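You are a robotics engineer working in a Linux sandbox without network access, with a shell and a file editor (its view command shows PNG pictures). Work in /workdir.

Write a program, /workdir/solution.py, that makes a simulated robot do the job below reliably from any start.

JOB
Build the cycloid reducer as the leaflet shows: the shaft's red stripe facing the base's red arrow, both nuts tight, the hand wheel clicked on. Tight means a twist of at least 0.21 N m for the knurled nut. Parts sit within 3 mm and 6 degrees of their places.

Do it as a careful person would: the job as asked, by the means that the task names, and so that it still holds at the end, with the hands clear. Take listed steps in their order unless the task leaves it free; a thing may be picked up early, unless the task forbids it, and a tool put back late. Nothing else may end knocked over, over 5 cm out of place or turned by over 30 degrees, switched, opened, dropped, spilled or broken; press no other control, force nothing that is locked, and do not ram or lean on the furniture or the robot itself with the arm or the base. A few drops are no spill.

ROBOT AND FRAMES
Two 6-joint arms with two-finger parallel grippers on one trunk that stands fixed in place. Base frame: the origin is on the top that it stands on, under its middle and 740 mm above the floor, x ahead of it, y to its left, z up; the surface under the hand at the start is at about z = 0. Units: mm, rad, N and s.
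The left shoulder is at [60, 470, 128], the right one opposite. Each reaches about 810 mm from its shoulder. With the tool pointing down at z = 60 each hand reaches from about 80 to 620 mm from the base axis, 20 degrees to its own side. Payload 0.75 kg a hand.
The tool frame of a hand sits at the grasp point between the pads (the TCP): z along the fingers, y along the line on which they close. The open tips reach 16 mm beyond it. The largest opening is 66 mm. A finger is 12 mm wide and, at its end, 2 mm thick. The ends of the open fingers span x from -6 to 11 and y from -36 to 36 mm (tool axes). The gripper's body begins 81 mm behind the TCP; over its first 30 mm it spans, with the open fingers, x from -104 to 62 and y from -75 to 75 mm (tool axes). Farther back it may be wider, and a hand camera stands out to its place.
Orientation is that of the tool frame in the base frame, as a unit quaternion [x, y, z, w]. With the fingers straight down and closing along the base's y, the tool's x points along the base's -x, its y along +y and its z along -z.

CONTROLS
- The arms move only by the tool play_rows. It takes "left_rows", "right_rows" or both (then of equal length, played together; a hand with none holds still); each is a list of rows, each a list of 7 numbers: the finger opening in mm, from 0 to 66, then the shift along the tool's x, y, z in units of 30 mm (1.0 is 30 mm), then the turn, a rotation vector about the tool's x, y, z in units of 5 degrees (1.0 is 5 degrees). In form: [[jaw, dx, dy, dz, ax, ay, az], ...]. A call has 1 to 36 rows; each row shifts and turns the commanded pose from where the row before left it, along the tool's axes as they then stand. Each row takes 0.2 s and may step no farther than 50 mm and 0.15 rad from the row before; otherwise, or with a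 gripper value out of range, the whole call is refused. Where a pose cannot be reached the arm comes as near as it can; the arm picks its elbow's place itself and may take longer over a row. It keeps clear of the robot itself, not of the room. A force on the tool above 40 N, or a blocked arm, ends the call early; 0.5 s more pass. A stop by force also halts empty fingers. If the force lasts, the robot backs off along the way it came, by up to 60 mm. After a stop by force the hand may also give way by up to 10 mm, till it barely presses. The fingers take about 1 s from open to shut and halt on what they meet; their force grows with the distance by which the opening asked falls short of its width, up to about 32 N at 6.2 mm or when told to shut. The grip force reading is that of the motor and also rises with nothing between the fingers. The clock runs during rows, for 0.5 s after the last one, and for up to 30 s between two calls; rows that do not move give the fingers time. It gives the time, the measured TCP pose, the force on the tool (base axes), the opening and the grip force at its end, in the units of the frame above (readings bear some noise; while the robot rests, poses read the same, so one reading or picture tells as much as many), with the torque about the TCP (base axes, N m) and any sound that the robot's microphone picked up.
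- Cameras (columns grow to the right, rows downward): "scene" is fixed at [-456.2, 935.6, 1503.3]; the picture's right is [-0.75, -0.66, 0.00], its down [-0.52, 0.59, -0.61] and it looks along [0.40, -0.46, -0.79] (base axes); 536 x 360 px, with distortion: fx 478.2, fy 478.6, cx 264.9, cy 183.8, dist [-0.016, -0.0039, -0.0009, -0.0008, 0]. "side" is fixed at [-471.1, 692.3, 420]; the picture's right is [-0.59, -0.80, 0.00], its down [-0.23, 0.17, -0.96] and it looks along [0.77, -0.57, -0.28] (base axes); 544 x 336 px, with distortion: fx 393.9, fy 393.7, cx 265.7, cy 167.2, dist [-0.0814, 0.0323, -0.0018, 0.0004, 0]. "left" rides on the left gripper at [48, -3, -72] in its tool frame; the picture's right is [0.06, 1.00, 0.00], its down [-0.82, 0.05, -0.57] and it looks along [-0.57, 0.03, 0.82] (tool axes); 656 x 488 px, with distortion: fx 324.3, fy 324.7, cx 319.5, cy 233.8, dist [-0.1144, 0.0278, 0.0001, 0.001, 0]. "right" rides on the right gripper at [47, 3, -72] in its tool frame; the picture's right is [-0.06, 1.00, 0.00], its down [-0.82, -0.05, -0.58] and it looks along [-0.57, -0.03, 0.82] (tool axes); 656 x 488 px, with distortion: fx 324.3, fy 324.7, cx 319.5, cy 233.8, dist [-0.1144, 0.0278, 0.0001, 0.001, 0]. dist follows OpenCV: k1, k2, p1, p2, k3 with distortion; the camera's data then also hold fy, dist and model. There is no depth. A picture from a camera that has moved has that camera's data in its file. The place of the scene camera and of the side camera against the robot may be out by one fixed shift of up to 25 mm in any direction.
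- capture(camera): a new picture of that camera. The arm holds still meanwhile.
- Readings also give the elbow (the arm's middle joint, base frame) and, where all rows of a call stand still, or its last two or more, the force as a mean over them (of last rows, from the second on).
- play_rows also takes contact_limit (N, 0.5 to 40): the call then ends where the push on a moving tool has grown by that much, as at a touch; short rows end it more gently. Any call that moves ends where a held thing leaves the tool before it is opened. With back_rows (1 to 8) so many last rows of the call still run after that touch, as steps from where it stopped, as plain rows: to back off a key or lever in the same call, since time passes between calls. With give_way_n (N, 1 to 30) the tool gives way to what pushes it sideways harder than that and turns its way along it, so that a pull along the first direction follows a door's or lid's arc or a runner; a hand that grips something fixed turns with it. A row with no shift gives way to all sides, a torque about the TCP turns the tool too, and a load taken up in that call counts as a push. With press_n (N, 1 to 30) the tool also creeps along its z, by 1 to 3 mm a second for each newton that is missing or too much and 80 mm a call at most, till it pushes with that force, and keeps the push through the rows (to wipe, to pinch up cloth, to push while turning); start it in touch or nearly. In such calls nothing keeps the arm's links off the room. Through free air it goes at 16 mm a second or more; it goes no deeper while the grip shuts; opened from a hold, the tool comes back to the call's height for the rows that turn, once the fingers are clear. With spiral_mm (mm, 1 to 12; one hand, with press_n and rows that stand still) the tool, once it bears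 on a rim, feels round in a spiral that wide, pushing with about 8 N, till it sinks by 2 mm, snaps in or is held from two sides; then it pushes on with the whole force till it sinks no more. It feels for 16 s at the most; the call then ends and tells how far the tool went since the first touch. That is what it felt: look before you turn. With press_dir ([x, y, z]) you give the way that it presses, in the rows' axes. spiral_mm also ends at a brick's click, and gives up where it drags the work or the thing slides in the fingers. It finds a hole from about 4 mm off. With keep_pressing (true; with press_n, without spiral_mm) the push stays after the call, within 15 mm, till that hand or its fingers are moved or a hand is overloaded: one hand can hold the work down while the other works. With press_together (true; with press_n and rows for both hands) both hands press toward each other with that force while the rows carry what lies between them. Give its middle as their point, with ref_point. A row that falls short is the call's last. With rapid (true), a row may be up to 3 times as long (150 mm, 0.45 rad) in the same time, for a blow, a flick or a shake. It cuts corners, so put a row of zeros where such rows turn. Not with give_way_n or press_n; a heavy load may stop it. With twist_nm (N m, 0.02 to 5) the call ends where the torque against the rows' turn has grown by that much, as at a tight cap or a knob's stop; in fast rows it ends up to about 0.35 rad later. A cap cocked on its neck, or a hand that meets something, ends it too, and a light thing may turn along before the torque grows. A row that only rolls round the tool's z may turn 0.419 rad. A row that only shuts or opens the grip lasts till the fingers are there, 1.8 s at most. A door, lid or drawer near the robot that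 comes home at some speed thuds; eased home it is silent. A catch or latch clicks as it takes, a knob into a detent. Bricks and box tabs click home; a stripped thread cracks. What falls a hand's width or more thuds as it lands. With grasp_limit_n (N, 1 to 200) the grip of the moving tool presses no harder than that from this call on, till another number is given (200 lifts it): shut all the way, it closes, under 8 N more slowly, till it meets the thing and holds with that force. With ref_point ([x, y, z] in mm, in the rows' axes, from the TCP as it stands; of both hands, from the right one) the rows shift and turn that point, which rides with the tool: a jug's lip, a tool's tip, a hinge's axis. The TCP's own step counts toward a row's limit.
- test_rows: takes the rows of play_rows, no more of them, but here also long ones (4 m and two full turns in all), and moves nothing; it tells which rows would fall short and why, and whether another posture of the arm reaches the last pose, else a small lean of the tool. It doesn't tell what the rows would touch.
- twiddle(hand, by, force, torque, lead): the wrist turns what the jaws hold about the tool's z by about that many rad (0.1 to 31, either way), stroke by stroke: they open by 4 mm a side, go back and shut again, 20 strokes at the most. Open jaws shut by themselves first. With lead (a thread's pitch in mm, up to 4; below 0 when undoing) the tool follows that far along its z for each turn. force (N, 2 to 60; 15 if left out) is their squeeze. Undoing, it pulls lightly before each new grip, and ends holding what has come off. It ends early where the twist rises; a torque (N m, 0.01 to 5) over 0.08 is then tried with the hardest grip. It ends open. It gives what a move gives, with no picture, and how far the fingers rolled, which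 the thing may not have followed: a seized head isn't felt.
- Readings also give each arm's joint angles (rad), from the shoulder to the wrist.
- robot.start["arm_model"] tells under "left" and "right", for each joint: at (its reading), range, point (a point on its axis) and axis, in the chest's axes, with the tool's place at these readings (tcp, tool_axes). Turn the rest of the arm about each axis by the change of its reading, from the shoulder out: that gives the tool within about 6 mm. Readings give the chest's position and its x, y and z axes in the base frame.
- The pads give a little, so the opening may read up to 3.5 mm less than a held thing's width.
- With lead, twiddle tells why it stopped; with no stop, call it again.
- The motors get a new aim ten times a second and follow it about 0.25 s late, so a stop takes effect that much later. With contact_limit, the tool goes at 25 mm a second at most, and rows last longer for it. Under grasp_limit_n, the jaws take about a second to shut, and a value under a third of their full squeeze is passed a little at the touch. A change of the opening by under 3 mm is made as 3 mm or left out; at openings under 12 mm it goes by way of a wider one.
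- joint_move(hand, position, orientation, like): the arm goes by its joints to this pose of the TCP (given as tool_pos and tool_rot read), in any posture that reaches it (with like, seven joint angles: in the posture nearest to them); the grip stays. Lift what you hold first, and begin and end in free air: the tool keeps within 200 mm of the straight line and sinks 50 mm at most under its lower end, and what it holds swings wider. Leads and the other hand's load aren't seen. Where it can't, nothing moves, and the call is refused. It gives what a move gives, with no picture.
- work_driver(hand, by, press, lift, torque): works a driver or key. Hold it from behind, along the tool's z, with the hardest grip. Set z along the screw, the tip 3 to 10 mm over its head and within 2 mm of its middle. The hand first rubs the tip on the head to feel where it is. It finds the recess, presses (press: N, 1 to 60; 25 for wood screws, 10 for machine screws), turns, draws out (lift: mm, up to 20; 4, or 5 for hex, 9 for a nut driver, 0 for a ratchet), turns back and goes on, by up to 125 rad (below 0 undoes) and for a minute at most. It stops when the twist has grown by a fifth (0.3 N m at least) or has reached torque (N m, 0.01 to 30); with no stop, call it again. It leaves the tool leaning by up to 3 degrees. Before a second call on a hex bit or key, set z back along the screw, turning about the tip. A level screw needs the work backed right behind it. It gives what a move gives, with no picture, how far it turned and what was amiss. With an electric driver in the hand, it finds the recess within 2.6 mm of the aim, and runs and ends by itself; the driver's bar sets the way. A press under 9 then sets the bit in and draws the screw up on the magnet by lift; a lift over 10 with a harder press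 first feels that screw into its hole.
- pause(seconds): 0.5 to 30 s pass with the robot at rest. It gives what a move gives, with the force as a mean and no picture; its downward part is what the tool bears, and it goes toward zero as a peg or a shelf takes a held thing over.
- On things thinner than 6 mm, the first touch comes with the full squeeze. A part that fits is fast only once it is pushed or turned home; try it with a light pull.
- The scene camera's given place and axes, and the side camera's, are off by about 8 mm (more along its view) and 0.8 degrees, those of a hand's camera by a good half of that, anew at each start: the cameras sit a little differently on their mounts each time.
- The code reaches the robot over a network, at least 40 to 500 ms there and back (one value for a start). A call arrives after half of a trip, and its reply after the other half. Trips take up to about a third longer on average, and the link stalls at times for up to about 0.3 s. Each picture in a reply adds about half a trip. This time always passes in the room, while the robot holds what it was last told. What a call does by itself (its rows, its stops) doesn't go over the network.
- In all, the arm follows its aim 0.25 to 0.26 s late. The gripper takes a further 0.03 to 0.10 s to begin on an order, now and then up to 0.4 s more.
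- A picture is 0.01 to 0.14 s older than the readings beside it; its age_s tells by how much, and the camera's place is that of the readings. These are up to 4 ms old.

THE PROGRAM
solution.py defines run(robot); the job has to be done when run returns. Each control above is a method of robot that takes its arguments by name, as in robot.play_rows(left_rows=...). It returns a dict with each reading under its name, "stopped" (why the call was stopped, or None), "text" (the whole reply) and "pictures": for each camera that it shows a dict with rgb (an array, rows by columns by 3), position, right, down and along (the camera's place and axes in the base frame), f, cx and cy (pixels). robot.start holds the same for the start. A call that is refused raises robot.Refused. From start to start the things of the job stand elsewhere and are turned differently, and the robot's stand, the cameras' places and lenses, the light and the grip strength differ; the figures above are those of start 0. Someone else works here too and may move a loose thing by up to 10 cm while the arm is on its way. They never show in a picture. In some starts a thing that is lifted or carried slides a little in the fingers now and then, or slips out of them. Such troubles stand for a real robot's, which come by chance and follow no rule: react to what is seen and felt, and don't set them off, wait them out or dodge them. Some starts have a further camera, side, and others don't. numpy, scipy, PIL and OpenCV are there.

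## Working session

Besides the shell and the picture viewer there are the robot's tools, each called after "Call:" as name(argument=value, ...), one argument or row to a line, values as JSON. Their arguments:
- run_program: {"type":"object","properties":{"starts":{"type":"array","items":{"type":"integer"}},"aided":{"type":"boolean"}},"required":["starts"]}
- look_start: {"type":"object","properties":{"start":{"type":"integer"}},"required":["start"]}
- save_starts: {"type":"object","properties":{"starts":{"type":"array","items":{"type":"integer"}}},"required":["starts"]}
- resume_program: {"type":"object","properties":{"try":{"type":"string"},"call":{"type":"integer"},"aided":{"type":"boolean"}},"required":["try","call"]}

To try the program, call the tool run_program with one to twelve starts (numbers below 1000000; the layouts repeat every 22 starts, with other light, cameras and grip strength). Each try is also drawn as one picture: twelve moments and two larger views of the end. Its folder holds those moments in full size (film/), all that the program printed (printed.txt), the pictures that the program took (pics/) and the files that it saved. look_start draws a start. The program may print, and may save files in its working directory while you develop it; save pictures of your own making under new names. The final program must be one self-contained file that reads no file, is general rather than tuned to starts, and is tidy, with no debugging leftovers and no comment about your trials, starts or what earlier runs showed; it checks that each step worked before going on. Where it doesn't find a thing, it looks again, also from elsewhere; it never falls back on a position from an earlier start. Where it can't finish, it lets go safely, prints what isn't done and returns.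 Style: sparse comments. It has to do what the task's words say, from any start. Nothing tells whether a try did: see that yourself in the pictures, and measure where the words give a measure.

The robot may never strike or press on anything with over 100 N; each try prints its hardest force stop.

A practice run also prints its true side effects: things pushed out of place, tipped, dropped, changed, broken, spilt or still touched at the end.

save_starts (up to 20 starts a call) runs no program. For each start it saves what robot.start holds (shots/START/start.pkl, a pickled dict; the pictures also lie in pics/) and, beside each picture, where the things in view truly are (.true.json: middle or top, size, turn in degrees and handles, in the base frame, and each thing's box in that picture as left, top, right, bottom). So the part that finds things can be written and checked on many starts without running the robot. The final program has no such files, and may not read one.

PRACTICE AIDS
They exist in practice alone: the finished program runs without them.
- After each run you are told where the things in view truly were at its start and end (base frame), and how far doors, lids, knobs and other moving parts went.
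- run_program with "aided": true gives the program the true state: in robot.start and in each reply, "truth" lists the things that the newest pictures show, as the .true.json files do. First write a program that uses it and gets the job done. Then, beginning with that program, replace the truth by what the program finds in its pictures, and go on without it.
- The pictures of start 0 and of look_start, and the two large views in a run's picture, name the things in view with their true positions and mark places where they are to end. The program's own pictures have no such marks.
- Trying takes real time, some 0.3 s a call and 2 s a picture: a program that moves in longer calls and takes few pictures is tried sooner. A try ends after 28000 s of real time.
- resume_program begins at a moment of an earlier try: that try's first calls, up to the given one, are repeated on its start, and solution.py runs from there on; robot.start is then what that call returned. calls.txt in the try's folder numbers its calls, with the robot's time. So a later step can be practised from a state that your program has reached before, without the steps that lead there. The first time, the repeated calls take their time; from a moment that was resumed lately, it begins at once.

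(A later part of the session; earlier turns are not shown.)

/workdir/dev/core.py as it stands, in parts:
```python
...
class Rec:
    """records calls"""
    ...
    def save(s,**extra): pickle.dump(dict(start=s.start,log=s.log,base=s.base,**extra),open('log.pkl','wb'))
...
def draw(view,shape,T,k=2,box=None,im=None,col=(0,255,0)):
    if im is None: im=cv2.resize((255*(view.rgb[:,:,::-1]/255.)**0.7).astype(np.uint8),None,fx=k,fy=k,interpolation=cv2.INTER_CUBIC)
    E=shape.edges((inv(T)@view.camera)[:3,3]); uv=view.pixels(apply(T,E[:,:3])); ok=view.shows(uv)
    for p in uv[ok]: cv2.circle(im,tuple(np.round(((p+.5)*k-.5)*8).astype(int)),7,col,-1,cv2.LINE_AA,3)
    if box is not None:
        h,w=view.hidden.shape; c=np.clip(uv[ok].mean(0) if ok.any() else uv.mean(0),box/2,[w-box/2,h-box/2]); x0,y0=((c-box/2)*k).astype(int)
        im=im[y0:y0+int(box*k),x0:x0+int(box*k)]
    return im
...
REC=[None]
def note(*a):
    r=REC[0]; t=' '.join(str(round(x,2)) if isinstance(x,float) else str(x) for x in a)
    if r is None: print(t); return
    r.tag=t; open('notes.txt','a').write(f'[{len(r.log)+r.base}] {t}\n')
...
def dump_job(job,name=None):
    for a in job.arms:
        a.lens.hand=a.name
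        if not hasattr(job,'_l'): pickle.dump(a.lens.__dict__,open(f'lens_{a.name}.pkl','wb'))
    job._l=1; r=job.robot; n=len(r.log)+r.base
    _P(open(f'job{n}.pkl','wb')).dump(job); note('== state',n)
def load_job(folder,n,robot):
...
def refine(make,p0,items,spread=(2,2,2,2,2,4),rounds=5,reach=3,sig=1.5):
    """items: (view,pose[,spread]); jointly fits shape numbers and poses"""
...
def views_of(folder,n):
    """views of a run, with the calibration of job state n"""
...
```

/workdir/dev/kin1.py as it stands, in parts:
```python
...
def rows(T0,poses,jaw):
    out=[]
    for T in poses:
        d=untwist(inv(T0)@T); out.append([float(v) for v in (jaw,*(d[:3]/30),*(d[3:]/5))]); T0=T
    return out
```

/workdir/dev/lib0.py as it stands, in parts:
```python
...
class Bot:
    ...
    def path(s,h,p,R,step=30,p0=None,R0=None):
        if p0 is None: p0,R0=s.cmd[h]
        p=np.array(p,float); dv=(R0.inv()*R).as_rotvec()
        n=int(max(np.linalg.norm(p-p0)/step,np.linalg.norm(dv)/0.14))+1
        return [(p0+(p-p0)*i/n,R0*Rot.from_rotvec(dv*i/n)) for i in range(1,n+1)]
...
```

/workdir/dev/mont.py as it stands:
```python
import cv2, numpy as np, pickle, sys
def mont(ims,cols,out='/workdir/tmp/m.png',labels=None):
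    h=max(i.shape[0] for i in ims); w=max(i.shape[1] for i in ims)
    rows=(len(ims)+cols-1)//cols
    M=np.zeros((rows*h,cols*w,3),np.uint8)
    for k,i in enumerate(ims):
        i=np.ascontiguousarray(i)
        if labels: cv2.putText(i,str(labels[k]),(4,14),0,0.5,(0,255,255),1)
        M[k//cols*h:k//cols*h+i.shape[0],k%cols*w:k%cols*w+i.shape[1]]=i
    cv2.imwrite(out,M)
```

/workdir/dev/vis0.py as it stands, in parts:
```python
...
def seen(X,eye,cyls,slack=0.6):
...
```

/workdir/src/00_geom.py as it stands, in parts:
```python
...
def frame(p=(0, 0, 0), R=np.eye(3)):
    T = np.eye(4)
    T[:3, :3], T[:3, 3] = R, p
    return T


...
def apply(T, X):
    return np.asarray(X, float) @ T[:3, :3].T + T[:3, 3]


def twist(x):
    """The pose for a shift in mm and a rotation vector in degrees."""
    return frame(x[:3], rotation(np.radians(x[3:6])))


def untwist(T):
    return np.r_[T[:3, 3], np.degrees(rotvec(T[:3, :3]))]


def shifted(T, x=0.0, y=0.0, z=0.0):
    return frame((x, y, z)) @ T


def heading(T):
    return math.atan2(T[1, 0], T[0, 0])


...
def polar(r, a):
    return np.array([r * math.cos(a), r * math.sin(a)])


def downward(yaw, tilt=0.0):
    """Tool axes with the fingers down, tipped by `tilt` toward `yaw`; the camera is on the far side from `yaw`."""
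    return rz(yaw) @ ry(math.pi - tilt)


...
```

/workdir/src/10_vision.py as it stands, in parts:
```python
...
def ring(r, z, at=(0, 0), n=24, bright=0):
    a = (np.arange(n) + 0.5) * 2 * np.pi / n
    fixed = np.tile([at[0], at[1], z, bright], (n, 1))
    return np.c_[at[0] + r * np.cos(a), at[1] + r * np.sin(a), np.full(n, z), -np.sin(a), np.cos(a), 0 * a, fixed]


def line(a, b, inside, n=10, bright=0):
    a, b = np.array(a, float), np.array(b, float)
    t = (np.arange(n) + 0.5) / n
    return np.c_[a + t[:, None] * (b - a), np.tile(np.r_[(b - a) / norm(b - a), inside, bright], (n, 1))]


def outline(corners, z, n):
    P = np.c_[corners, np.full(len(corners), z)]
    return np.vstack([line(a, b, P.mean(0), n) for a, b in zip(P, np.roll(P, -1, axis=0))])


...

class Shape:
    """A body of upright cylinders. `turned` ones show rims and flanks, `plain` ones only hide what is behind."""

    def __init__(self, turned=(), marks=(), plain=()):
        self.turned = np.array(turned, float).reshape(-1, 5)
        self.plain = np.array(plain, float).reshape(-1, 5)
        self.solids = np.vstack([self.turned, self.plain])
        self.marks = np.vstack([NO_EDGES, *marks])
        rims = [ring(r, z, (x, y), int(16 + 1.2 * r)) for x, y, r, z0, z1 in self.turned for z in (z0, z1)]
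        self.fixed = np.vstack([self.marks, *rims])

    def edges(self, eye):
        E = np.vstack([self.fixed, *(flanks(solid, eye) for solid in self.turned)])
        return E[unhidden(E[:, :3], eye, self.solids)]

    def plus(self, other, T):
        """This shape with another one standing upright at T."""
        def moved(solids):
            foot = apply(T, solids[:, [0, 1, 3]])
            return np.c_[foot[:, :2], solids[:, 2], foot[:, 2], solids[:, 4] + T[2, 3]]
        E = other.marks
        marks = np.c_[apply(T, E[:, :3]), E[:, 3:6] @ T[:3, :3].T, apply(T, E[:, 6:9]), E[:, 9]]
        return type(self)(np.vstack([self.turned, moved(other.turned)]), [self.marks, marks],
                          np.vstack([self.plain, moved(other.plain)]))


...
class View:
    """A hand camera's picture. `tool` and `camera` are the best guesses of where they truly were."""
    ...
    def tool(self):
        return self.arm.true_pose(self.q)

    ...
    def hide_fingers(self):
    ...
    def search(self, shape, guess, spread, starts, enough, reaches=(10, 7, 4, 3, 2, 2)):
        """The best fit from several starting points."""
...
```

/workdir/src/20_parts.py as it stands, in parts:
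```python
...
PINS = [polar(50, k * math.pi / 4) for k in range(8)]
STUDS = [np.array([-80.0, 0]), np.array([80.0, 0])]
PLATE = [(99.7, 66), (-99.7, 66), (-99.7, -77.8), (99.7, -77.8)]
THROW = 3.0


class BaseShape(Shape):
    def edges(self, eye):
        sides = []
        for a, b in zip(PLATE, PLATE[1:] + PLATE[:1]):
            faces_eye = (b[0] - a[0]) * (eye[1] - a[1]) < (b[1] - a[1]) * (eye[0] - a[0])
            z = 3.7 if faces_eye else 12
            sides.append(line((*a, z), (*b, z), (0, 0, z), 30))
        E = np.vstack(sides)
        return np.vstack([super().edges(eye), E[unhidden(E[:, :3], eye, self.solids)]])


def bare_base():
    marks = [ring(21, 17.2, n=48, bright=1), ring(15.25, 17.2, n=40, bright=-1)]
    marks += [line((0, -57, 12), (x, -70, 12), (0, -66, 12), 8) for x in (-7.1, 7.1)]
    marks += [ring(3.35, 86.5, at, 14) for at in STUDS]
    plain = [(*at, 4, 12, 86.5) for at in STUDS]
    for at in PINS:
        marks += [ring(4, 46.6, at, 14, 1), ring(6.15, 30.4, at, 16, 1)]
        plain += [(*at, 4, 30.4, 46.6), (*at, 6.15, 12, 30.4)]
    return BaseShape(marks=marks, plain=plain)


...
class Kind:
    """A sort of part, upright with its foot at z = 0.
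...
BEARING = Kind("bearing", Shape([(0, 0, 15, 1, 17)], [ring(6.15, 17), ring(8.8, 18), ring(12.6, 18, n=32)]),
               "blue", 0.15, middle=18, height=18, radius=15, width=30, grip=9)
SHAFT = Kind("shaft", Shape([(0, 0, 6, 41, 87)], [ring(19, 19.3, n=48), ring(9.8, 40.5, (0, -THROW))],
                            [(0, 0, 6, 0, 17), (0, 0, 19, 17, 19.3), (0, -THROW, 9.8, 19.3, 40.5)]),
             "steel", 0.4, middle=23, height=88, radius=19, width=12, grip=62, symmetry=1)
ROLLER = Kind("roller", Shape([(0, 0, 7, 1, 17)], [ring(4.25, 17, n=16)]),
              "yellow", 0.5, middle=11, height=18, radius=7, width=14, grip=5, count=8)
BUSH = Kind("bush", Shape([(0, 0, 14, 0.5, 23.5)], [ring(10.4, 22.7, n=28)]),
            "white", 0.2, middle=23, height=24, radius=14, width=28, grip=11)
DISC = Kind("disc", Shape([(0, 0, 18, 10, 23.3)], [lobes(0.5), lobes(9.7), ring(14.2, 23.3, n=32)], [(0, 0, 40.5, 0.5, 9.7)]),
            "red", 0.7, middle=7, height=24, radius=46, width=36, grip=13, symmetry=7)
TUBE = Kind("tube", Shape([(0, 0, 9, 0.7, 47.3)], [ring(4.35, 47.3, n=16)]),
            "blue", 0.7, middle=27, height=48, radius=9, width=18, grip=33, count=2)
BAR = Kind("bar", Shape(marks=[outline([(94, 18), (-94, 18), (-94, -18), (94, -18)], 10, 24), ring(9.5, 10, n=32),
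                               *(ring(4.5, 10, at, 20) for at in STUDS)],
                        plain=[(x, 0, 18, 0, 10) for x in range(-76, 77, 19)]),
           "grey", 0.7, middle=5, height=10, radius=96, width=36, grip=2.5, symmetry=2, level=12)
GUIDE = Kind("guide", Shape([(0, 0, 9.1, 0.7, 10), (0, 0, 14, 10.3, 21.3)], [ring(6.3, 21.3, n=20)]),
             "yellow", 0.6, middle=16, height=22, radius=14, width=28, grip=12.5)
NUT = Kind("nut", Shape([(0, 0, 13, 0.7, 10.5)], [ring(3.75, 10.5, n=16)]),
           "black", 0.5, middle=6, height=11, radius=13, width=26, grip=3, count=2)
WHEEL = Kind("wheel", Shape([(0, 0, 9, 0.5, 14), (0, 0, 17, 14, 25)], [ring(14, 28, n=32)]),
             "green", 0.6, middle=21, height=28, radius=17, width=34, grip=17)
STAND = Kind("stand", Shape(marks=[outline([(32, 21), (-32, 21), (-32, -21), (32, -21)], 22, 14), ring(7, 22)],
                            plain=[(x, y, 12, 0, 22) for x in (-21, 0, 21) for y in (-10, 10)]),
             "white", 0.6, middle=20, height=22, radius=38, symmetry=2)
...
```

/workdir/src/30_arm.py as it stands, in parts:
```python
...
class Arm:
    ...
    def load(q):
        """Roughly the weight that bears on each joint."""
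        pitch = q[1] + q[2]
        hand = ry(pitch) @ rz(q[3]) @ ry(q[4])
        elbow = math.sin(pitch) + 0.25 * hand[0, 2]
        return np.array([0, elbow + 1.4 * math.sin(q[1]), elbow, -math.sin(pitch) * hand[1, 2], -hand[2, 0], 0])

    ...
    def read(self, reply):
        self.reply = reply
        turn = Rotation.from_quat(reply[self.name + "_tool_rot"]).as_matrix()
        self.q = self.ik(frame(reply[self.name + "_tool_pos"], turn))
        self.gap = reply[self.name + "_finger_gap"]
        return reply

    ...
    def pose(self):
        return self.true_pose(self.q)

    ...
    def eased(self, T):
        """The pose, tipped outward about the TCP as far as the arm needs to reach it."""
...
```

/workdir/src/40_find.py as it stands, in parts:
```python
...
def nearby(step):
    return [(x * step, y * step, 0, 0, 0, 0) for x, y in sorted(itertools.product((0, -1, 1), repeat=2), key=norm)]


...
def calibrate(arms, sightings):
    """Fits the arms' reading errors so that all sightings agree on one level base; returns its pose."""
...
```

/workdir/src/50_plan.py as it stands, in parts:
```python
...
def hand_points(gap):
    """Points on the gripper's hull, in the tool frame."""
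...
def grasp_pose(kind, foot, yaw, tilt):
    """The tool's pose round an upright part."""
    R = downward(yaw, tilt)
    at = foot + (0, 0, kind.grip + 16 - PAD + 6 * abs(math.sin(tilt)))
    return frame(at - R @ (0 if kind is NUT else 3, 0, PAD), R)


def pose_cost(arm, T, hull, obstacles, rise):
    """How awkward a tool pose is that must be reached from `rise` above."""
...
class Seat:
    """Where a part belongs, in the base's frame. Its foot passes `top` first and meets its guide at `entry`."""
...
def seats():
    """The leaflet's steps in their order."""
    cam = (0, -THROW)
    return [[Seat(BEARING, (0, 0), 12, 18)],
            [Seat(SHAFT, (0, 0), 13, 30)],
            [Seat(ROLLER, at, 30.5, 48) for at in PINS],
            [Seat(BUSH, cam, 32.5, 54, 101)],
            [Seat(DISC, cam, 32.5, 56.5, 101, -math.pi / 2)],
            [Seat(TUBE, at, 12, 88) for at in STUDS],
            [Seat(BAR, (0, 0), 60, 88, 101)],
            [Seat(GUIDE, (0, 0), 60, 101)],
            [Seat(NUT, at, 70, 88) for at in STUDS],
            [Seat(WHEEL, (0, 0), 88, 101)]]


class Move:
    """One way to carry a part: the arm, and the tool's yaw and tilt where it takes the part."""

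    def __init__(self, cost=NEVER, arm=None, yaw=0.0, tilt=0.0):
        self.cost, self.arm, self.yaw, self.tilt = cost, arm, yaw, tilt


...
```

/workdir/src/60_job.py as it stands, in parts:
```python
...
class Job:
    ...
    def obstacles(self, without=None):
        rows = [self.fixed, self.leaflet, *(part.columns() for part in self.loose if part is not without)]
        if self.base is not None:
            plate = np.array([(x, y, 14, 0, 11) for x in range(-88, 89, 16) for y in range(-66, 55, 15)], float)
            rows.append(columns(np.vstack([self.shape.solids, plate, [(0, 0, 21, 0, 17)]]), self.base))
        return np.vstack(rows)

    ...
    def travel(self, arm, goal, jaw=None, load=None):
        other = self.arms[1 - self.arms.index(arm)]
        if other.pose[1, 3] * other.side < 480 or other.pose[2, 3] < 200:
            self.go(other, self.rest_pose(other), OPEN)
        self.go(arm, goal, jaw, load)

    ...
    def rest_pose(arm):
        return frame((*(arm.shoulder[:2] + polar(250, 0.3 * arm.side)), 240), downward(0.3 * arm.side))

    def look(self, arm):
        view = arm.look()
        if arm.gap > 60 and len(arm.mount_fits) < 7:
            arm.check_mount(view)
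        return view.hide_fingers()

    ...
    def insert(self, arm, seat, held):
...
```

View /workdir/tmp/m.png

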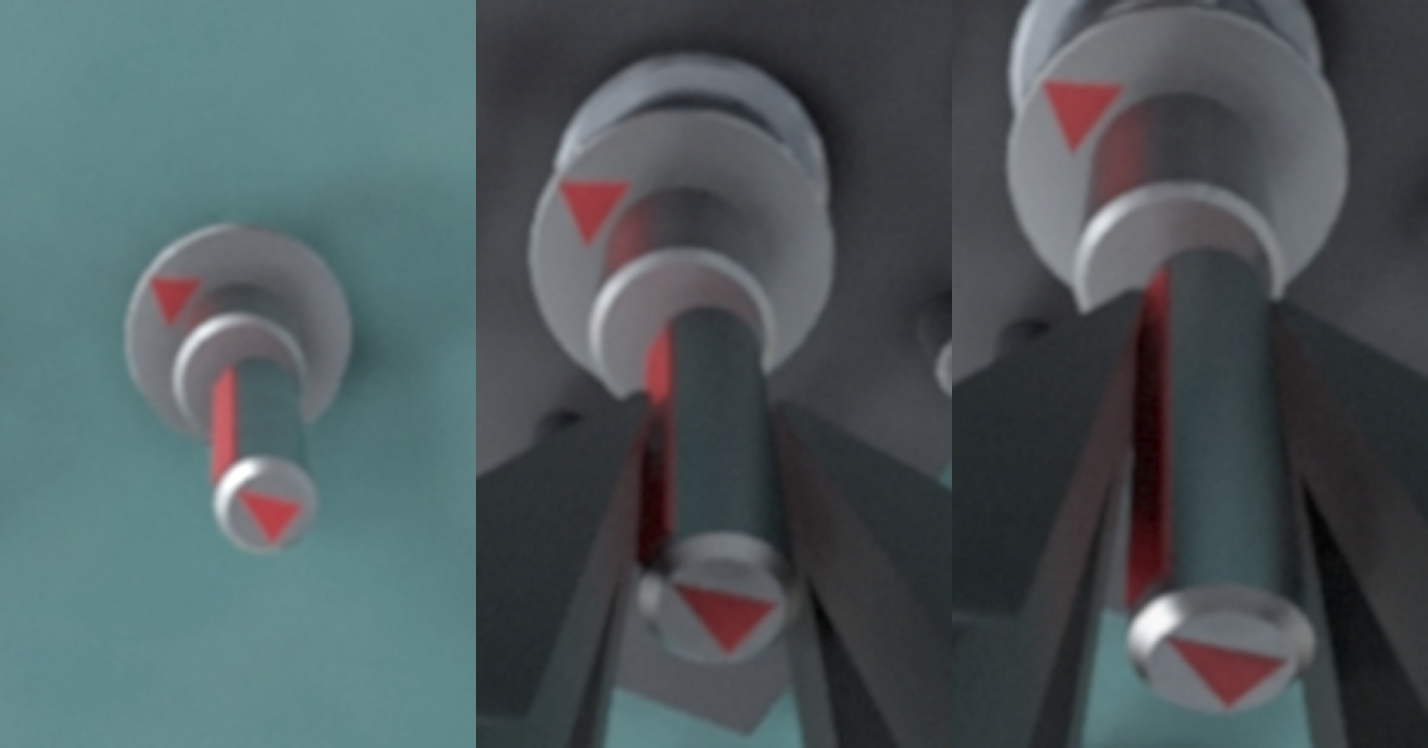

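```bash
cd /workdir; cat > tmp/j.py <<'E'
import sys; sys.path.insert(0,'/workdir/dev')
from core import *
job,V,d=views_of('runs/010_start19',54)
def make(p):
    fr,fz,th,cr,cz,rr,rz_,tip,by,hw,ttip,tby,thw=p
    return Shape([(0,0,rr,cz+1,rz_)],[ring(fr,fz,(0,-th),n=48),ring(cr,cz,(0,-th),n=28,bright=1),
        outline([(0,-tip),(hw,-by),(-hw,-by)],fz,6),outline([(0,-ttip),(thw,-tby),(-thw,-tby)],88,6)],
        [(0,0,6,0,17),(0,-th,fr,17,fz),(0,-th,cr,fz,cz)])
p0=[19,19.3,3,9.8,40.5,6,87,21,14,4,4.5,-3,3]
S=make(p0)
T0=frame((391.5,267.5,0),rz(math.radians(-62)))
f=V[57].search(S,T0,(5,5,2,0,0,8),nearby(2),0.9); print(f.x,f.score)
held=inv(grasp_pose(SHAFT,f.pose[:3,3],math.radians(330),0))@f.pose
items=[(V[57],f.pose,(3,3,1,.7,.7,8))]
for n in (62,66):
    g=V[n].search(S,V[n].tool@held,(2,2,2,2,2,5),nearby(1.5),0.9); print(g.x,g.score); items.append((V[n],g.pose,(1,1,1,1.5,1.5,6)))
p,sd,P,xs,sc=refine(make,p0,items,rounds=8,reach=4)
print(p,sd,sc,xs,[np.degrees(heading(T)) for T in P],P[0][:3,3],untwist(inv(V[62].tool@held)@P[1]),untwist(inv(V[66].tool@held)@P[2]),sep='\n')
mont([draw(V[n],make(p),T,k=3,box=190) for n,T in zip((57,62,66),P)],3)
E
python3 tmp/j.py
```

```text
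[-0.31  2.41  0.12  0.    0.    1.39] 0.7741935483870968
[-0.95  0.13 -0.23  0.59  0.02  0.36] 0.680327868852459
[-1.42 -0.65  0.62 -2.18  0.15 -0.85] 0.3025210084033613
[19.11 18.58  2.89 10.13 42.35  6.03 86.8  21.18 13.84  4.64  4.55 -3.09  2.94]
[0.14 0.9  0.18 0.12 0.58 0.07 0.24 0.41 0.23 0.26 0.47 0.19 0.17]
[0.85 0.85 0.31]
[array([ 0.35,  0.02,  0.02,  0.02, -0.25, -0.84]), array([ 0.23,  0.01, -0.04,  0.02, -0.11, -0.61]), array([-0.17,  0.03, -0.05, -0.27,  0.44,  1.43])]
[np.float64(-61.44580517750071), np.float64(-98.1311366048522), np.float64(-97.78441234586198)]
[393.68 268.62   0.14]
[-0.72  0.14 -0.27  0.61 -0.08 -0.25]
[-1.59 -0.61  0.57 -2.45  0.62  0.57]
```

View /workdir/tmp/m.png

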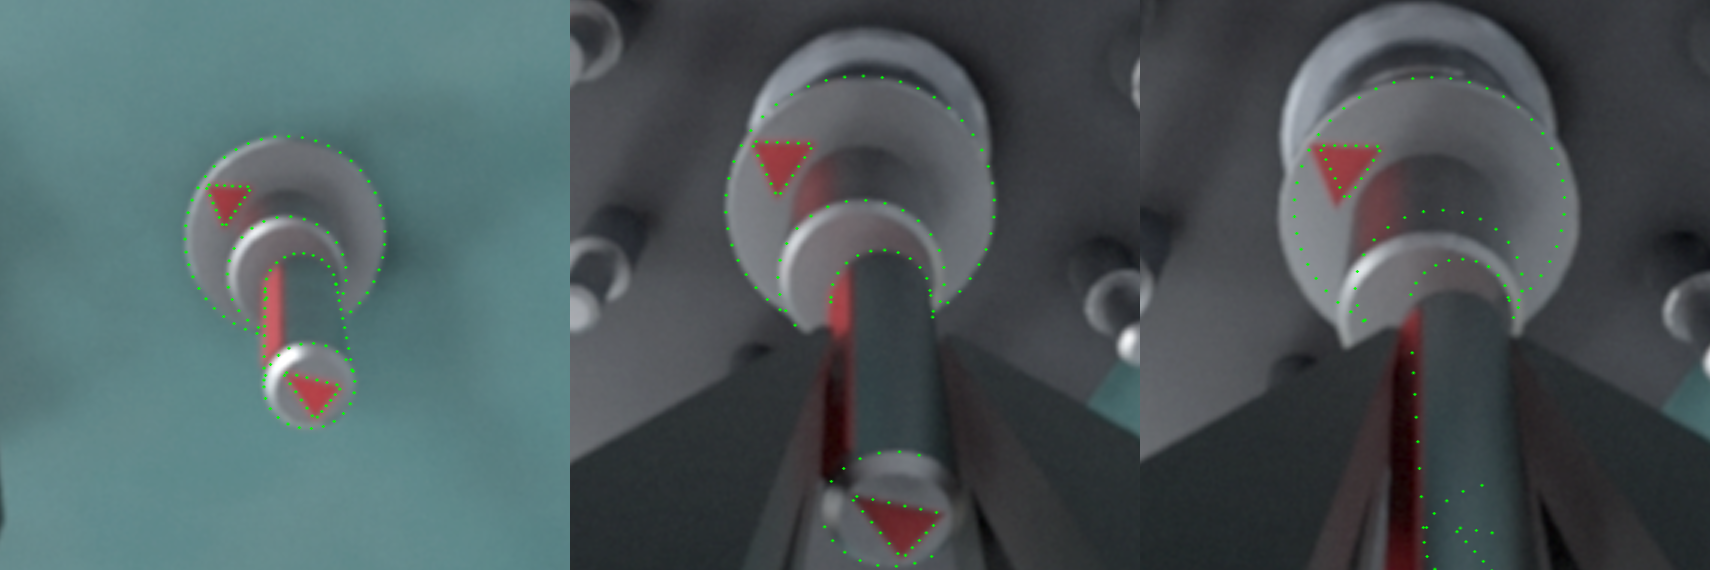

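```bash
cd /workdir; python3 - <<'E'
import re
def sub(path,a,b,count=1):
    s=open(path).read(); assert a in s,(path,a); open(path,'w').write(s.replace(a,b,count))
P='src/20_parts.py'
sub(P,"z = 3.7 if faces_eye else 12","z = 5.3 if faces_eye else 13.6")
sub(P,"""    marks = [ring(21, 17.2, n=48, bright=1), ring(15.25, 17.2, n=40, bright=-1)]
    marks += [line((0, -57, 12), (x, -70, 12), (0, -66, 12), 8) for x in (-7.1, 7.1)]
    marks += [ring(3.35, 86.5, at, 14) for at in STUDS]
    plain = [(*at, 4, 12, 86.5) for at in STUDS]
    for at in PINS:
        marks += [ring(4, 46.6, at, 14, 1), ring(6.15, 30.4, at, 16, 1)]
        plain += [(*at, 4, 30.4, 46.6), (*at, 6.15, 12, 30.4)]
""","""    marks = [ring(21, 18.8, n=48, bright=1), ring(15.25, 18.8, n=40, bright=-1)]
    marks += [line((0, -57, 13.6), (x, -70, 13.6), (0, -66, 13.6), 8) for x in (-7.1, 7.1)]
    marks += [ring(3.35, 88, at, 14) for at in STUDS]
    plain = [(*at, 4, 13.6, 88) for at in STUDS]
    for at in PINS:
        marks += [ring(4, 48.2, at, 14, 1), ring(6.15, 32, at, 16, 1)]
        plain += [(*at, 4, 32, 48.2), (*at, 6.15, 13.6, 32)]
""")
sub(P,"""SHAFT = Kind("shaft", Shape([(0, 0, 6, 41, 87)], [ring(19, 19.3, n=48), ring(9.8, 40.5, (0, -THROW))],
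                            [(0, 0, 6, 0, 17), (0, 0, 19, 17, 19.3), (0, -THROW, 9.8, 19.3, 40.5)]),
""","""SHAFT = Kind("shaft", Shape([(0, 0, 6, 43.4, 86.8)],
                            [ring(19, 19, CAM, 48), ring(10, 42.4, CAM, 28, 1),
                             outline([(0, -21.2), (4.6, -13.9), (-4.6, -13.9)], 19, 6),
                             outline([(0, -4.55), (2.95, 3.1), (-2.95, 3.1)], 88, 8)],
                            [(0, 0, 6, 0, 17), (*CAM, 19, 17, 19), (*CAM, 10, 19, 42.4)]),
""")
sub(P,"THROW = 3.0\n","THROW = 3.0\nCAM = (0, -THROW)\n")
V='src/10_vision.py'
sub(V,'''class Shape:''','''def carried(E, T):
    return np.c_[apply(T, E[:, :3]), E[:, 3:6] @ T[:3, :3].T, apply(T, E[:, 6:9]), E[:, 9]]


class Shape:''')
sub(V,'''        E = other.marks
        marks = np.c_[apply(T, E[:, :3]), E[:, 3:6] @ T[:3, :3].T, apply(T, E[:, 6:9]), E[:, 9]]
        return type(self)(np.vstack([self.turned, moved(other.turned)]), [self.marks, marks],
                          np.vstack([self.plain, moved(other.plain)]))
''','''        return type(self)(np.vstack([self.turned, moved(other.turned)]), [self.marks, carried(other.marks, T)],
                          np.vstack([self.plain, moved(other.plain)]))


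class Posed:
    """A shape at the pose T in another frame."""

    def __init__(self, shape, T):
        self.shape, self.T = shape, T

    def edges(self, eye):
        return carried(self.shape.edges(apply(inv(self.T), eye)), self.T)
''')
L='src/50_plan.py'
s=open(L).read(); i=s.index('    cam = (0, -THROW)'); j=s.index('\n\nclass Move')
s=s[:i]+'''    return [[Seat(BEARING, (0, 0), 14, 19.5)],
            [Seat(SHAFT, (0, 0), 16, 32)],
            [Seat(ROLLER, at, 32, 49.5) for at in PINS],
            [Seat(BUSH, CAM, 35, 59.5, 104)],
            [Seat(DISC, CAM, 35, 59, 104, -math.pi / 2)],
            [Seat(TUBE, at, 14, 88) for at in STUDS],
            [Seat(BAR, (0, 0), 62, 88, 104)],
            [Seat(GUIDE, (0, 0), 62, 104)],
            [Seat(NUT, at, 72, 88) for at in STUDS],
            [Seat(WHEEL, (0, 0), 90, 104)]]
'''+s[j:]
open(L,'w').write(s)
E
cat > solution.py <<'E'
import sys; sys.path.insert(0,'/workdir/dev')
from core import *
def run(robot):
    robot=REC[0]=Rec(robot)
    try:
        job=load_job('/workdir/runs/010_start19',132,robot)
        for s in job.sightings: s.seen=s.seen@frame((0,0,-1.6))
        job.base=calibrate(job.arms,job.sightings)
        new=seats(); job.built=[n for a,b in zip(job.steps,new) for o,n in zip(a,b) if o in job.built]; job.steps=new
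        job.shape=bare_base()
        for s in job.built: job.shape=job.shape.plus(s.kind.shape,s.pose)
        for arm in job.arms[::-1]:
            for p in job.loose:
                if p.kind in (WHEEL,NUT,GUIDE,DISC,STAND,BAR,BUSH) and p.at[1]*arm.side>0:
                    to=p.at-arm.shoulder[:2]; a=math.atan2(to[1],to[0])
                    for roll,tilt,z in ((0,-0.3,50),(1.6,0.3,55)):
                        if p.kind is NUT and roll and p.at[1]<-340: continue
                        T=arm.eased(frame((*p.at,z+p.kind.height+p.kind.level+(30 if p.kind in (BAR,DISC) else 0)),downward(a+roll,tilt)))
                        if pose_cost(arm,T,hand_points(66),job.obstacles(),0)>50: note('skip',p.kind.name); continue
                        job.travel(arm,T,OPEN); job.look(arm); note('closeup',p.kind.name,p.at)
        dump_job(job)
    finally: robot.save()
E
```

```text
(no output)
```

Call:
resume_program(
  try="010_start19",
  call=132,
  aided=true,
)

```text
start 19: the program crashed; ended at 394 s after 30 calls; force stops 0; side effects: none; picture: runs/011_start19/film.png
truly, at the start (base frame, mm): reducer base middle [263.0, -16.0, 44.0], turned -90.0 degrees; ball bearing middle [382.0, -16.0, 9.0], turned -127.0 degrees; cam shaft middle [390.0, 266.0, 44.0], turned -62.0 degrees; brass roller middle [173.0, -192.0, 9.0], turned 100.0 degrees; brass roller middle [222.0, -150.0, 9.0], turned 152.0 degrees; brass roller middle [224.0, -244.0, 9.0], turned -35.0 degrees; brass roller middle [85.0, -194.0, 9.0], turned 32.0 degrees; brass roller middle [411.0, -303.0, 9.0], turned -135.0 degrees; brass roller middle [162.0, -372.0, 9.0], turned -105.0 degrees; brass roller middle [214.0, -421.0, 9.0], turned 32.0 degrees; brass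 roller middle [461.0, -157.0, 9.0], turned -91.0 degrees; cam bush middle [53.0, 123.0, 12.0], turned 115.0 degrees; lobed disc middle [290.0, 358.0, 12.0], turned 118.0 degrees; spacer tube middle [94.0, -14.0, 24.0], turned 11.0 degrees; spacer tube middle [378.0, 92.0, 24.0], turned -144.0 degrees; bridge bar middle [340.0, -260.0, 17.0], turned -90.0 degrees
truly, at the end (base frame, mm): reducer base middle [263.0, -16.0, 44.0], turned -90.0 degrees; ball bearing middle [269.0, -15.0, 23.0], turned 6.0 degrees; cam shaft middle [267.0, -15.0, 60.0], turned -106.0 degrees; brass roller middle [173.0, -192.0, 9.0], turned 100.0 degrees; brass roller middle [269.0, -66.0, 41.0], turned 168.0 degrees; brass roller middle [224.0, -244.0, 9.0], turned -35.0 degrees; brass roller middle [85.0, -194.0, 9.0], turned 32.0 degrees; brass roller middle [233.0, -51.0, 41.0], turned -105.0 degrees; brass roller middle [162.0, -372.0, 9.0], turned -105.0 degrees; brass roller middle [214.0, -421.0, 9.0], turned 32.0 degrees; brass roller middle [319.0, -16.0, 41.0], turned -90.0 degrees; cam bush middle [53.0, 123.0, 12.0], turned 115.0 degrees; lobed disc middle [290.0, 358.0, 12.0], turned 118.0 degrees; spacer tube middle [94.0, -14.0, 24.0], turned 11.0 degrees; spacer tube middle [378.0, 92.0, 24.0], turned -144.0 degrees; bridge bar middle [340.0, -260.0, 17.0], turned -90.0 degrees
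Traceback (most recent call last):
  File "solution.py", line 20, in run
    job.travel(arm,T,OPEN); job.look(arm); note('closeup',p.kind.name,p.at)
    ~~~~~~~~~~^^^^^^^^^^^^
  File "/workdir/src/60_job.py", line 45, in travel
    self.go(arm, goal, jaw, load)
    ~~~~~~~^^^^^^^^^^^^^^^^^^^^^^
  File "/workdir/src/60_job.py", line 51, in go
    raise Trouble(f"the {arm.name} arm was stopped on its way: {arm.reply['stopped'] or 'out of reach'}")
core.Trouble: the left arm was stopped on its way: out of reach
```

```bash
cd /workdir; cat runs/011_start19/notes.txt; python3 - <<'E'
import sys; sys.path.insert(0,'/workdir/dev')
from core import *
d=pickle.load(open('runs/011_start19/log.pkl','rb'))
print(d['log'][-1]['r']['text'][:1500])
print(len(d['log'][-1]['kw']['left_rows']))
E
```

```text
[134] closeup nut [ 269.24 -382.1 ]
[136] closeup nut [ 253.79 -294.85]
[138] closeup nut [ 253.79 -294.85]
[140] closeup bar [ 343.26 -259.97]
[142] closeup bar [ 343.26 -259.97]
[145] closeup bush [ 55.26 121.37]
[147] closeup bush [ 55.26 121.37]
[149] closeup guide [ 54.12 211.16]
[151] closeup guide [ 54.12 211.16]
[153] closeup disc [290.8  360.84]
[155] closeup disc [290.8  360.84]
[157] closeup stand [347.84 162.84]
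[159] closeup stand [347.84 162.84]
[161] closeup wheel [164.05 363.68]
time_s: 394.1
left_tool_pos: [160.2, 362.7, 81.6]
left_tool_rot: [0.079, 0.99, 0.112, -0.045]
left_force: [6.4, -6.6, 0.4]
left_wrist_torque: [0.13, 0.12, 0.0]
left_finger_gap: 65.9
left_grip_force: 0.1
left_joint angles: [0.929, -0.422, 0.0, 2.519, -0.082, 1.274, 0.801]
left_elbow: [18.9, 525.1, 426.0]
left hand out of reach, approached as far as the arm can: row 10 (row 10: the arm would meet the robot's body; short by 0.0 mm and 0.105 rad)
right_tool_pos: [294.3, -542.0, 239.7]
right_tool_rot: [0.158, 0.987, 0.013, -0.001]
right_force: [0.0, -0.1, -0.2]
right_wrist_torque: [0.02, 0.03, 0.0]
right_finger_gap: 65.9
right_grip_force: 0.1
right_joint angles: [-0.319, -0.372, 0.0, 1.909, 0.026, 1.611, -0.002]
right_elbow: [9.0, -452.8, 428.9]
left joints allow a turn about the tool's z of: [1.396, 0.0]
chest position: [-0.1, 0.1, 128.1]
chest axes: [[1.0, 0.0, 0.0], [0.0, 1.0, 0.0], [0.0, 0.0, 1.0]]
24
```

```bash
cd /workdir; cat > tmp/k.py <<'E'
import sys; sys.path.insert(0,'/workdir/dev')
from core import *
d=pickle.load(open('runs/011_start19/log.pkl','rb'))
job=load_job('runs/010_start19',132,None); a=job.arms[0]
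a.read(d['log'][-3]['r']); T=a.fk(a.q-a.lag(a.q).mean(0)); H=hand_points(66)
for i,row in enumerate(d['log'][-1]['kw']['left_rows']):
    T=T@twist(np.r_[np.array(row[1:4])*30,np.array(row[4:])*5]); X=apply(T,H); r=norm(X[:,:2]-a.shoulder[:2],axis=1); k=r.argmin()
    print(i+1,T[:3,3],a.ik(T),round(r[k],1),H[k],X[k,2].round())
    if i>12: break
a.read(d['log'][-1]['r']); X=apply(a.fk(a.q),H); r=norm(X[:,:2]-a.shoulder[:2],axis=1); print(r.min(),H[r.argmin()],X[r.argmin()],a.shoulder,a.links)
print(d['start']['arm_model']['left'])
E
python3 tmp/k.py
```

```text
1 [165.47 356.82  86.9 ] [-0.79 -0.18  2.27 -0.02  1.31 -0.06] 109.1 [ 62.  16. -58.] 159.0
2 [165.47 356.82  86.9 ] [-0.79 -0.18  2.27 -0.02  1.31 -0.06] 109.1 [ 62.  16. -58.] 159.0
3 [162.37 360.24  82.96] [-0.81 -0.18  2.29 -0.01  1.3  -0.11] 104.3 [ 62.  16. -58.] 155.0
4 [161.83 360.66  82.98] [-0.83 -0.19  2.3   0.01  1.29 -0.24] 102.2 [ 62.  16. -58.] 155.0
5 [161.35 361.06  83.01] [-0.85 -0.2   2.3   0.02  1.29 -0.36] 101.1 [ 62.  16. -58.] 155.0
6 [160.95 361.42  83.03] [-0.87 -0.21  2.31  0.04  1.28 -0.48] 101.1 [ 62.  16. -58.] 153.0
7 [160.6  361.75  83.05] [-0.9  -0.23  2.32  0.06  1.28 -0.61] 102.2 [ 62.  16. -58.] 152.0
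8 [160.32 362.04  83.07] [-0.92 -0.24  2.32  0.08  1.27 -0.73] 103.5 [ 32.  75. -81.] 180.0
9 [160.11 362.28  83.09] [-0.94 -0.25  2.33  0.09  1.27 -0.85] 95.7 [ 32.  75. -81.] 180.0
10 [159.95 362.49  83.11] [-0.96 -0.26  2.34  0.11  1.26 -0.98] 89.0 [ 32.  75. -81.] 180.0
11 [159.85 362.64  83.13] [-0.99 -0.27  2.34  0.13  1.26 -1.1 ] 83.5 [ 32.  75. -81.] 178.0
12 [159.8  362.75  83.15] [-1.01 -0.28  2.35  0.14  1.25 -1.22] 79.4 [ 32.  75. -81.] 176.0
13 [159.81 362.81  83.17] [-1.03 -0.29  2.36  0.16  1.24 -1.35] 76.6 [ 28.43  77.21 -81.  ] 175.0
14 [159.87 362.81  83.19] [-1.05 -0.3   2.37  0.18  1.24 -1.47] 75.2 [ 28.43  77.21 -81.  ] 172.0
99.95089329487077 [ 32.  75. -81.] [146.98 421.04 179.74] [ 59.9 470.1 128.1] [305.91 300.02 199.71]
{'at': [0.87685, 0.13422, 0.0, 1.36694, -0.00035, 1.65161, 0.87458], 'range': [[-3.05433, 3.05433], [-1.81514, 1.22173], [0.0, 0.0], [0.03491, 3.10669], [-3.05433, 3.05433], [-1.8326, 2.19911], [-3.05433, 3.05433]], 'point': [[60.0, 470.0, -48.0], [60.0, 470.0, 0.0], [60.0, 470.0, 0.0], [123.4, 393.8, 289.4], [251.0, 240.4, 303.3], [314.8, 163.7, 310.2], [314.1, 164.7, 205.5]], 'axis': [[0.0, 0.0, -1.0], [0.7687, 0.6396, 0.0], [0.0, 0.0, 0.0], [0.7687, 0.6396, 0.0], [-0.6381, 0.7668, -0.0695], [0.7687, 0.6397, 0.0004], [0.0069, -0.0089, 0.9999]], 'slides': [False, False, False, False, False, False, False], 'tcp': [313.6, 165.5, 110.5], 'tool_axes': [[-1.0, 0.0013, 0.0061], [0.0013, 1.0, 0.0089], [-0.0061, 0.0089, -0.9999]]}
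```

View /workdir/runs/011_start19/film.png

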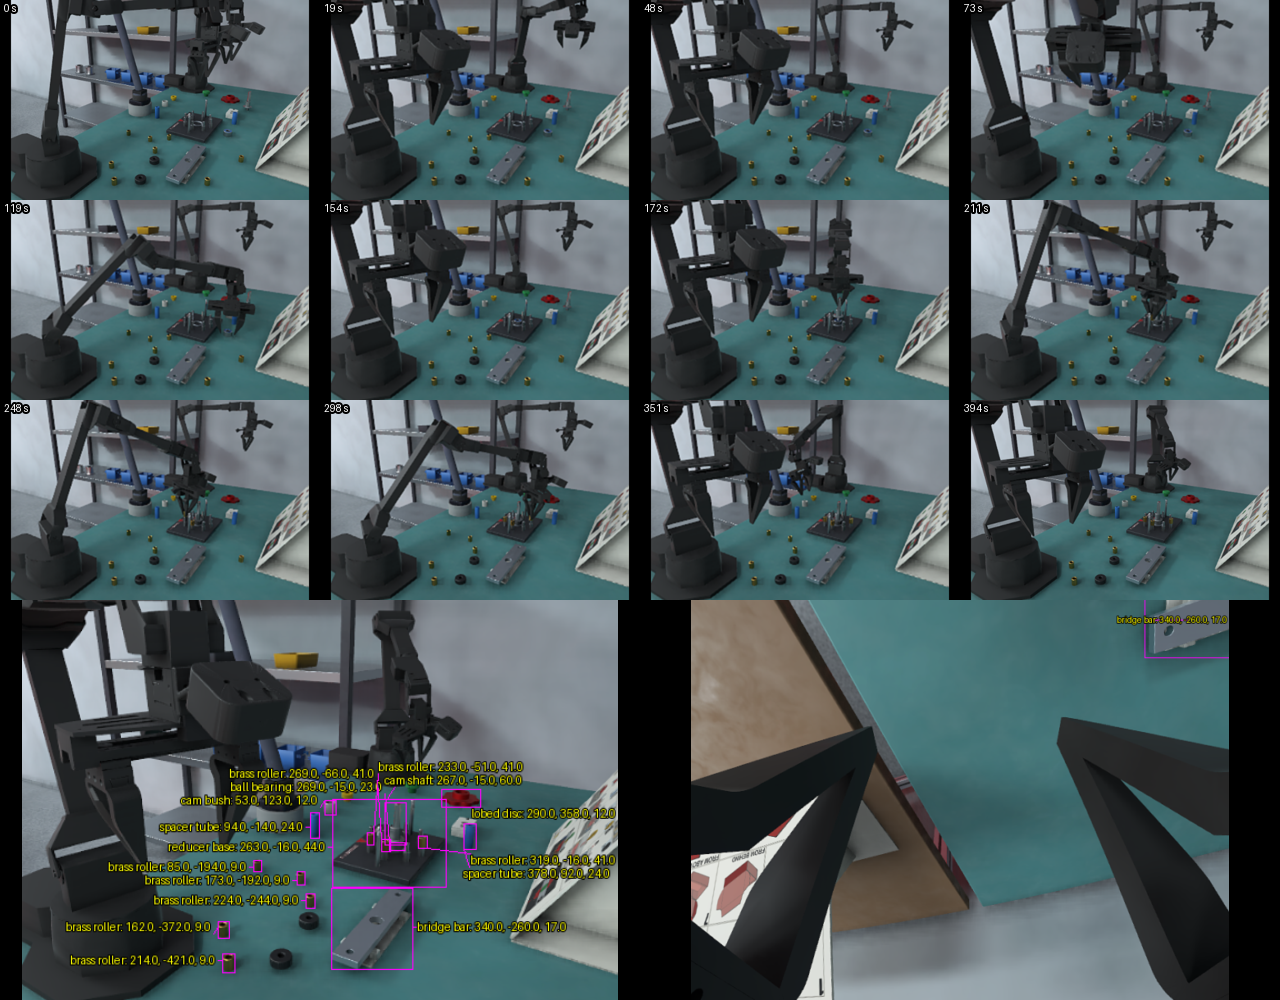

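```bash
cd /workdir; cat > solution.py <<'E'
import sys; sys.path.insert(0,'/workdir/dev')
from core import *
def run(robot):
    robot=REC[0]=Rec(robot); out=[]
    try:
        job=Job(robot); a=job.arms[0]; b=job.arms[1]
        job.go(b,job.rest_pose(b),OPEN)
        job.go(a,frame((300,250,200),downward(-0.74)),OPEN)
        rng=np.random.default_rng(0); T0=a.fk(a.aim); t0=time.time()
        def probe(tag,A,step,n=30):
            way=a.arc(T0,A); way=[way[len(way)//4],way[len(way)//2],way[3*len(way)//4],A]
            P=way+[shifted(A,*(step*(i+1))) for i in range(n)]; rows=[]; T=T0
            for p in P:
                d=untwist(inv(T)@p); rows.append([float(v) for v in (45,*d[:3]/30,*d[3:]/5)]); T=p
            try: r=robot.robot.test_rows(left_rows=rows)['text']
            except robot.Refused as e: r='REFUSED '+str(e)
            out.append((tag,P,r))
        for i in range(230):
            if time.time()-t0>480: break
            z=rng.choice([12,12,30,70,130,220]); tilt=math.radians(rng.choice([0,0,0,15,-15,30,-30])); 
            if i%2:
                f=math.radians(rng.uniform(-130,-10)); u=np.r_[polar(1,f),0]
                probe('own',frame(np.r_[a.shoulder[:2],z]+270*u,downward(f+rng.uniform(-2.8,2.8),tilt)),-6*u)
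            else:
                f=math.radians(rng.uniform(-20,125)); u=np.r_[polar(1,f),0]; at=np.r_[0,0,z]+210*u; w=at-a.shoulder
                probe('pole',frame(at,downward(math.atan2(w[1],w[0])+rng.uniform(-2.4,2.4),tilt)),-6*u)
    finally: pickle.dump(out,open('probe.pkl','wb')); robot.save()
E
cat > tmp/j.py <<'E'
import sys; sys.path.insert(0,'/workdir/dev')
from core import *
job=load_job('runs/010_start19',132,None)
for s in job.sightings: s.seen=s.seen@frame((0,0,-1.6))
job.base=calibrate(job.arms,job.sightings)
d=pickle.load(open('runs/011_start19/log.pkl','rb')); A={a.name:a for a in job.arms}; V={}
for i,l in enumerate(d['log']):
    if l['name']=='capture': h=l['kw']['camera']; V[i+133]=View(A[h],l['r']['pictures'][h]).hide_fingers()
    else:
        for a in A.values(): a.read(l['r'])
names={134:'nut',136:'nut',138:'nut',140:'bar',142:'bar',145:'bush',147:'bush',149:'guide',151:'guide',153:'disc',155:'disc',157:'stand',159:'stand',161:'wheel'}
F={}
for n,k in names.items():
    v=V[n]; p=min((p for p in job.loose if p.kind.name==k),key=lambda p:norm(p.at-v.tool[:2,3]))
    F[n]=v.search(p.kind.shape,p.pose,(4,4,1.5,0,0,6 if p.kind.symmetry else 0),nearby(3),0.9); F[n].kind=p.kind
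if __name__=='__main__':
    ims=[]
    for n,f in F.items():
        print(n,f.kind.name,f.x,f.score,f.pose[:3,3])
        box={'bar':330,'disc':250,'stand':220}.get(f.kind.name,110)
        ims.append(cv2.resize(draw(V[n],f.kind.shape,f.pose,k=330/box,box=box),(330,330)))
    mont(ims,5)
E
python3 tmp/j.py
```

```text
134 nut [ 1.23 -0.01  0.1   0.    0.    0.  ] 0.4067796610169492 [ 270.47 -382.12    0.25]
136 nut [2.31 1.35 0.13 0.   0.   0.  ] 0.390625 [ 256.09 -293.5     0.2 ]
138 nut [ 4.55 -1.43  0.    0.    0.    0.  ] 0.34782608695652173 [ 258.33 -296.28    0.07]
140 bar [ 0.97 -0.43 -0.    0.    0.    0.19] 0.7581699346405228 [ 343.69 -259.     12.52]
142 bar [-0.16 -0.03  0.07  0.    0.   -0.2 ] 0.6597938144329897 [ 343.29 -260.13   12.59]
145 bush [-1.83  0.22  0.    0.    0.    0.  ] 0.9152542372881356 [ 53.42 121.59   0.06]
147 bush [-3.08  0.42 -0.18  0.    0.    0.  ] 0.967741935483871 [ 52.18 121.79  -0.13]
149 guide [-2.    0.63 -0.35  0.    0.    0.  ] 0.7464788732394366 [ 52.11 211.79  -0.56]
151 guide [-2.99  1.06 -0.69  0.    0.    0.  ] 0.8378378378378378 [ 51.13 212.22  -0.91]
153 disc [ 0.29 -1.16 -0.05  0.    0.   -0.17] 0.4870848708487085 [291.61 359.95  -0.51]
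155 disc [-1.06 -1.59 -0.48  0.    0.   -0.13] 0.5119617224880383 [290.63 358.94  -0.95]
157 stand [ 1.29 -0.23  0.14  0.    0.   -0.95] 0.35 [348.03 164.14  -0.04]
159 stand [ 2.11 -0.54 -2.29  0.    0.   -0.72] 0.4875 [348.33 164.97  -2.47]
161 wheel [ 2.58 -2.18 -0.11  0.    0.    0.  ] 0.38636363636363635 [166.63 361.5    0.03]
```

Call:
run_program(
  starts=[19],
)

```text
start 19: the program ran to its end; ended at 54 s after 234 calls; force stops 0; side effects: none; picture: runs/012_start19/film.png
truly, at the start (base frame, mm): reducer base middle [263.0, -16.0, 44.0], turned -90.0 degrees; ball bearing middle [382.0, -16.0, 9.0], turned -127.0 degrees; cam shaft middle [390.0, 266.0, 44.0], turned -62.0 degrees; brass roller middle [173.0, -192.0, 9.0], turned 100.0 degrees; brass roller middle [222.0, -150.0, 9.0], turned 152.0 degrees; brass roller middle [224.0, -244.0, 9.0], turned -35.0 degrees; brass roller middle [85.0, -194.0, 9.0], turned 32.0 degrees; brass roller middle [411.0, -303.0, 9.0], turned -135.0 degrees; brass roller middle [162.0, -372.0, 9.0], turned -105.0 degrees; brass roller middle [214.0, -421.0, 9.0], turned 32.0 degrees; brass roller middle [461.0, -157.0, 9.0], turned -91.0 degrees; cam bush middle [53.0, 123.0, 12.0], turned 115.0 degrees; lobed disc middle [290.0, 358.0, 12.0], turned 118.0 degrees; spacer tube middle [94.0, -14.0, 24.0], turned 11.0 degrees; spacer tube middle [378.0, 92.0, 24.0], turned -144.0 degrees; bridge bar middle [340.0, -260.0, 17.0], turned -90.0 degrees
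truly, at the end (base frame, mm): reducer base middle [263.0, -16.0, 44.0], turned -90.0 degrees; ball bearing middle [382.0, -16.0, 9.0], turned -127.0 degrees; cam shaft middle [390.0, 266.0, 44.0], turned -62.0 degrees; brass roller middle [173.0, -192.0, 9.0], turned 100.0 degrees; brass roller middle [222.0, -150.0, 9.0], turned 152.0 degrees; brass roller middle [224.0, -244.0, 9.0], turned -35.0 degrees; brass roller middle [85.0, -194.0, 9.0], turned 32.0 degrees; brass roller middle [411.0, -303.0, 9.0], turned -135.0 degrees; brass roller middle [162.0, -372.0, 9.0], turned -105.0 degrees; brass roller middle [214.0, -421.0, 9.0], turned 32.0 degrees; brass roller middle [461.0, -157.0, 9.0], turned -91.0 degrees; cam bush middle [53.0, 123.0, 12.0], turned 115.0 degrees; lobed disc middle [290.0, 358.0, 12.0], turned 118.0 degrees; spacer tube middle [94.0, -14.0, 24.0], turned 11.0 degrees; spacer tube middle [378.0, 92.0, 24.0], turned -144.0 degrees; bridge bar middle [340.0, -260.0, 17.0], turned -90.0 degrees
```

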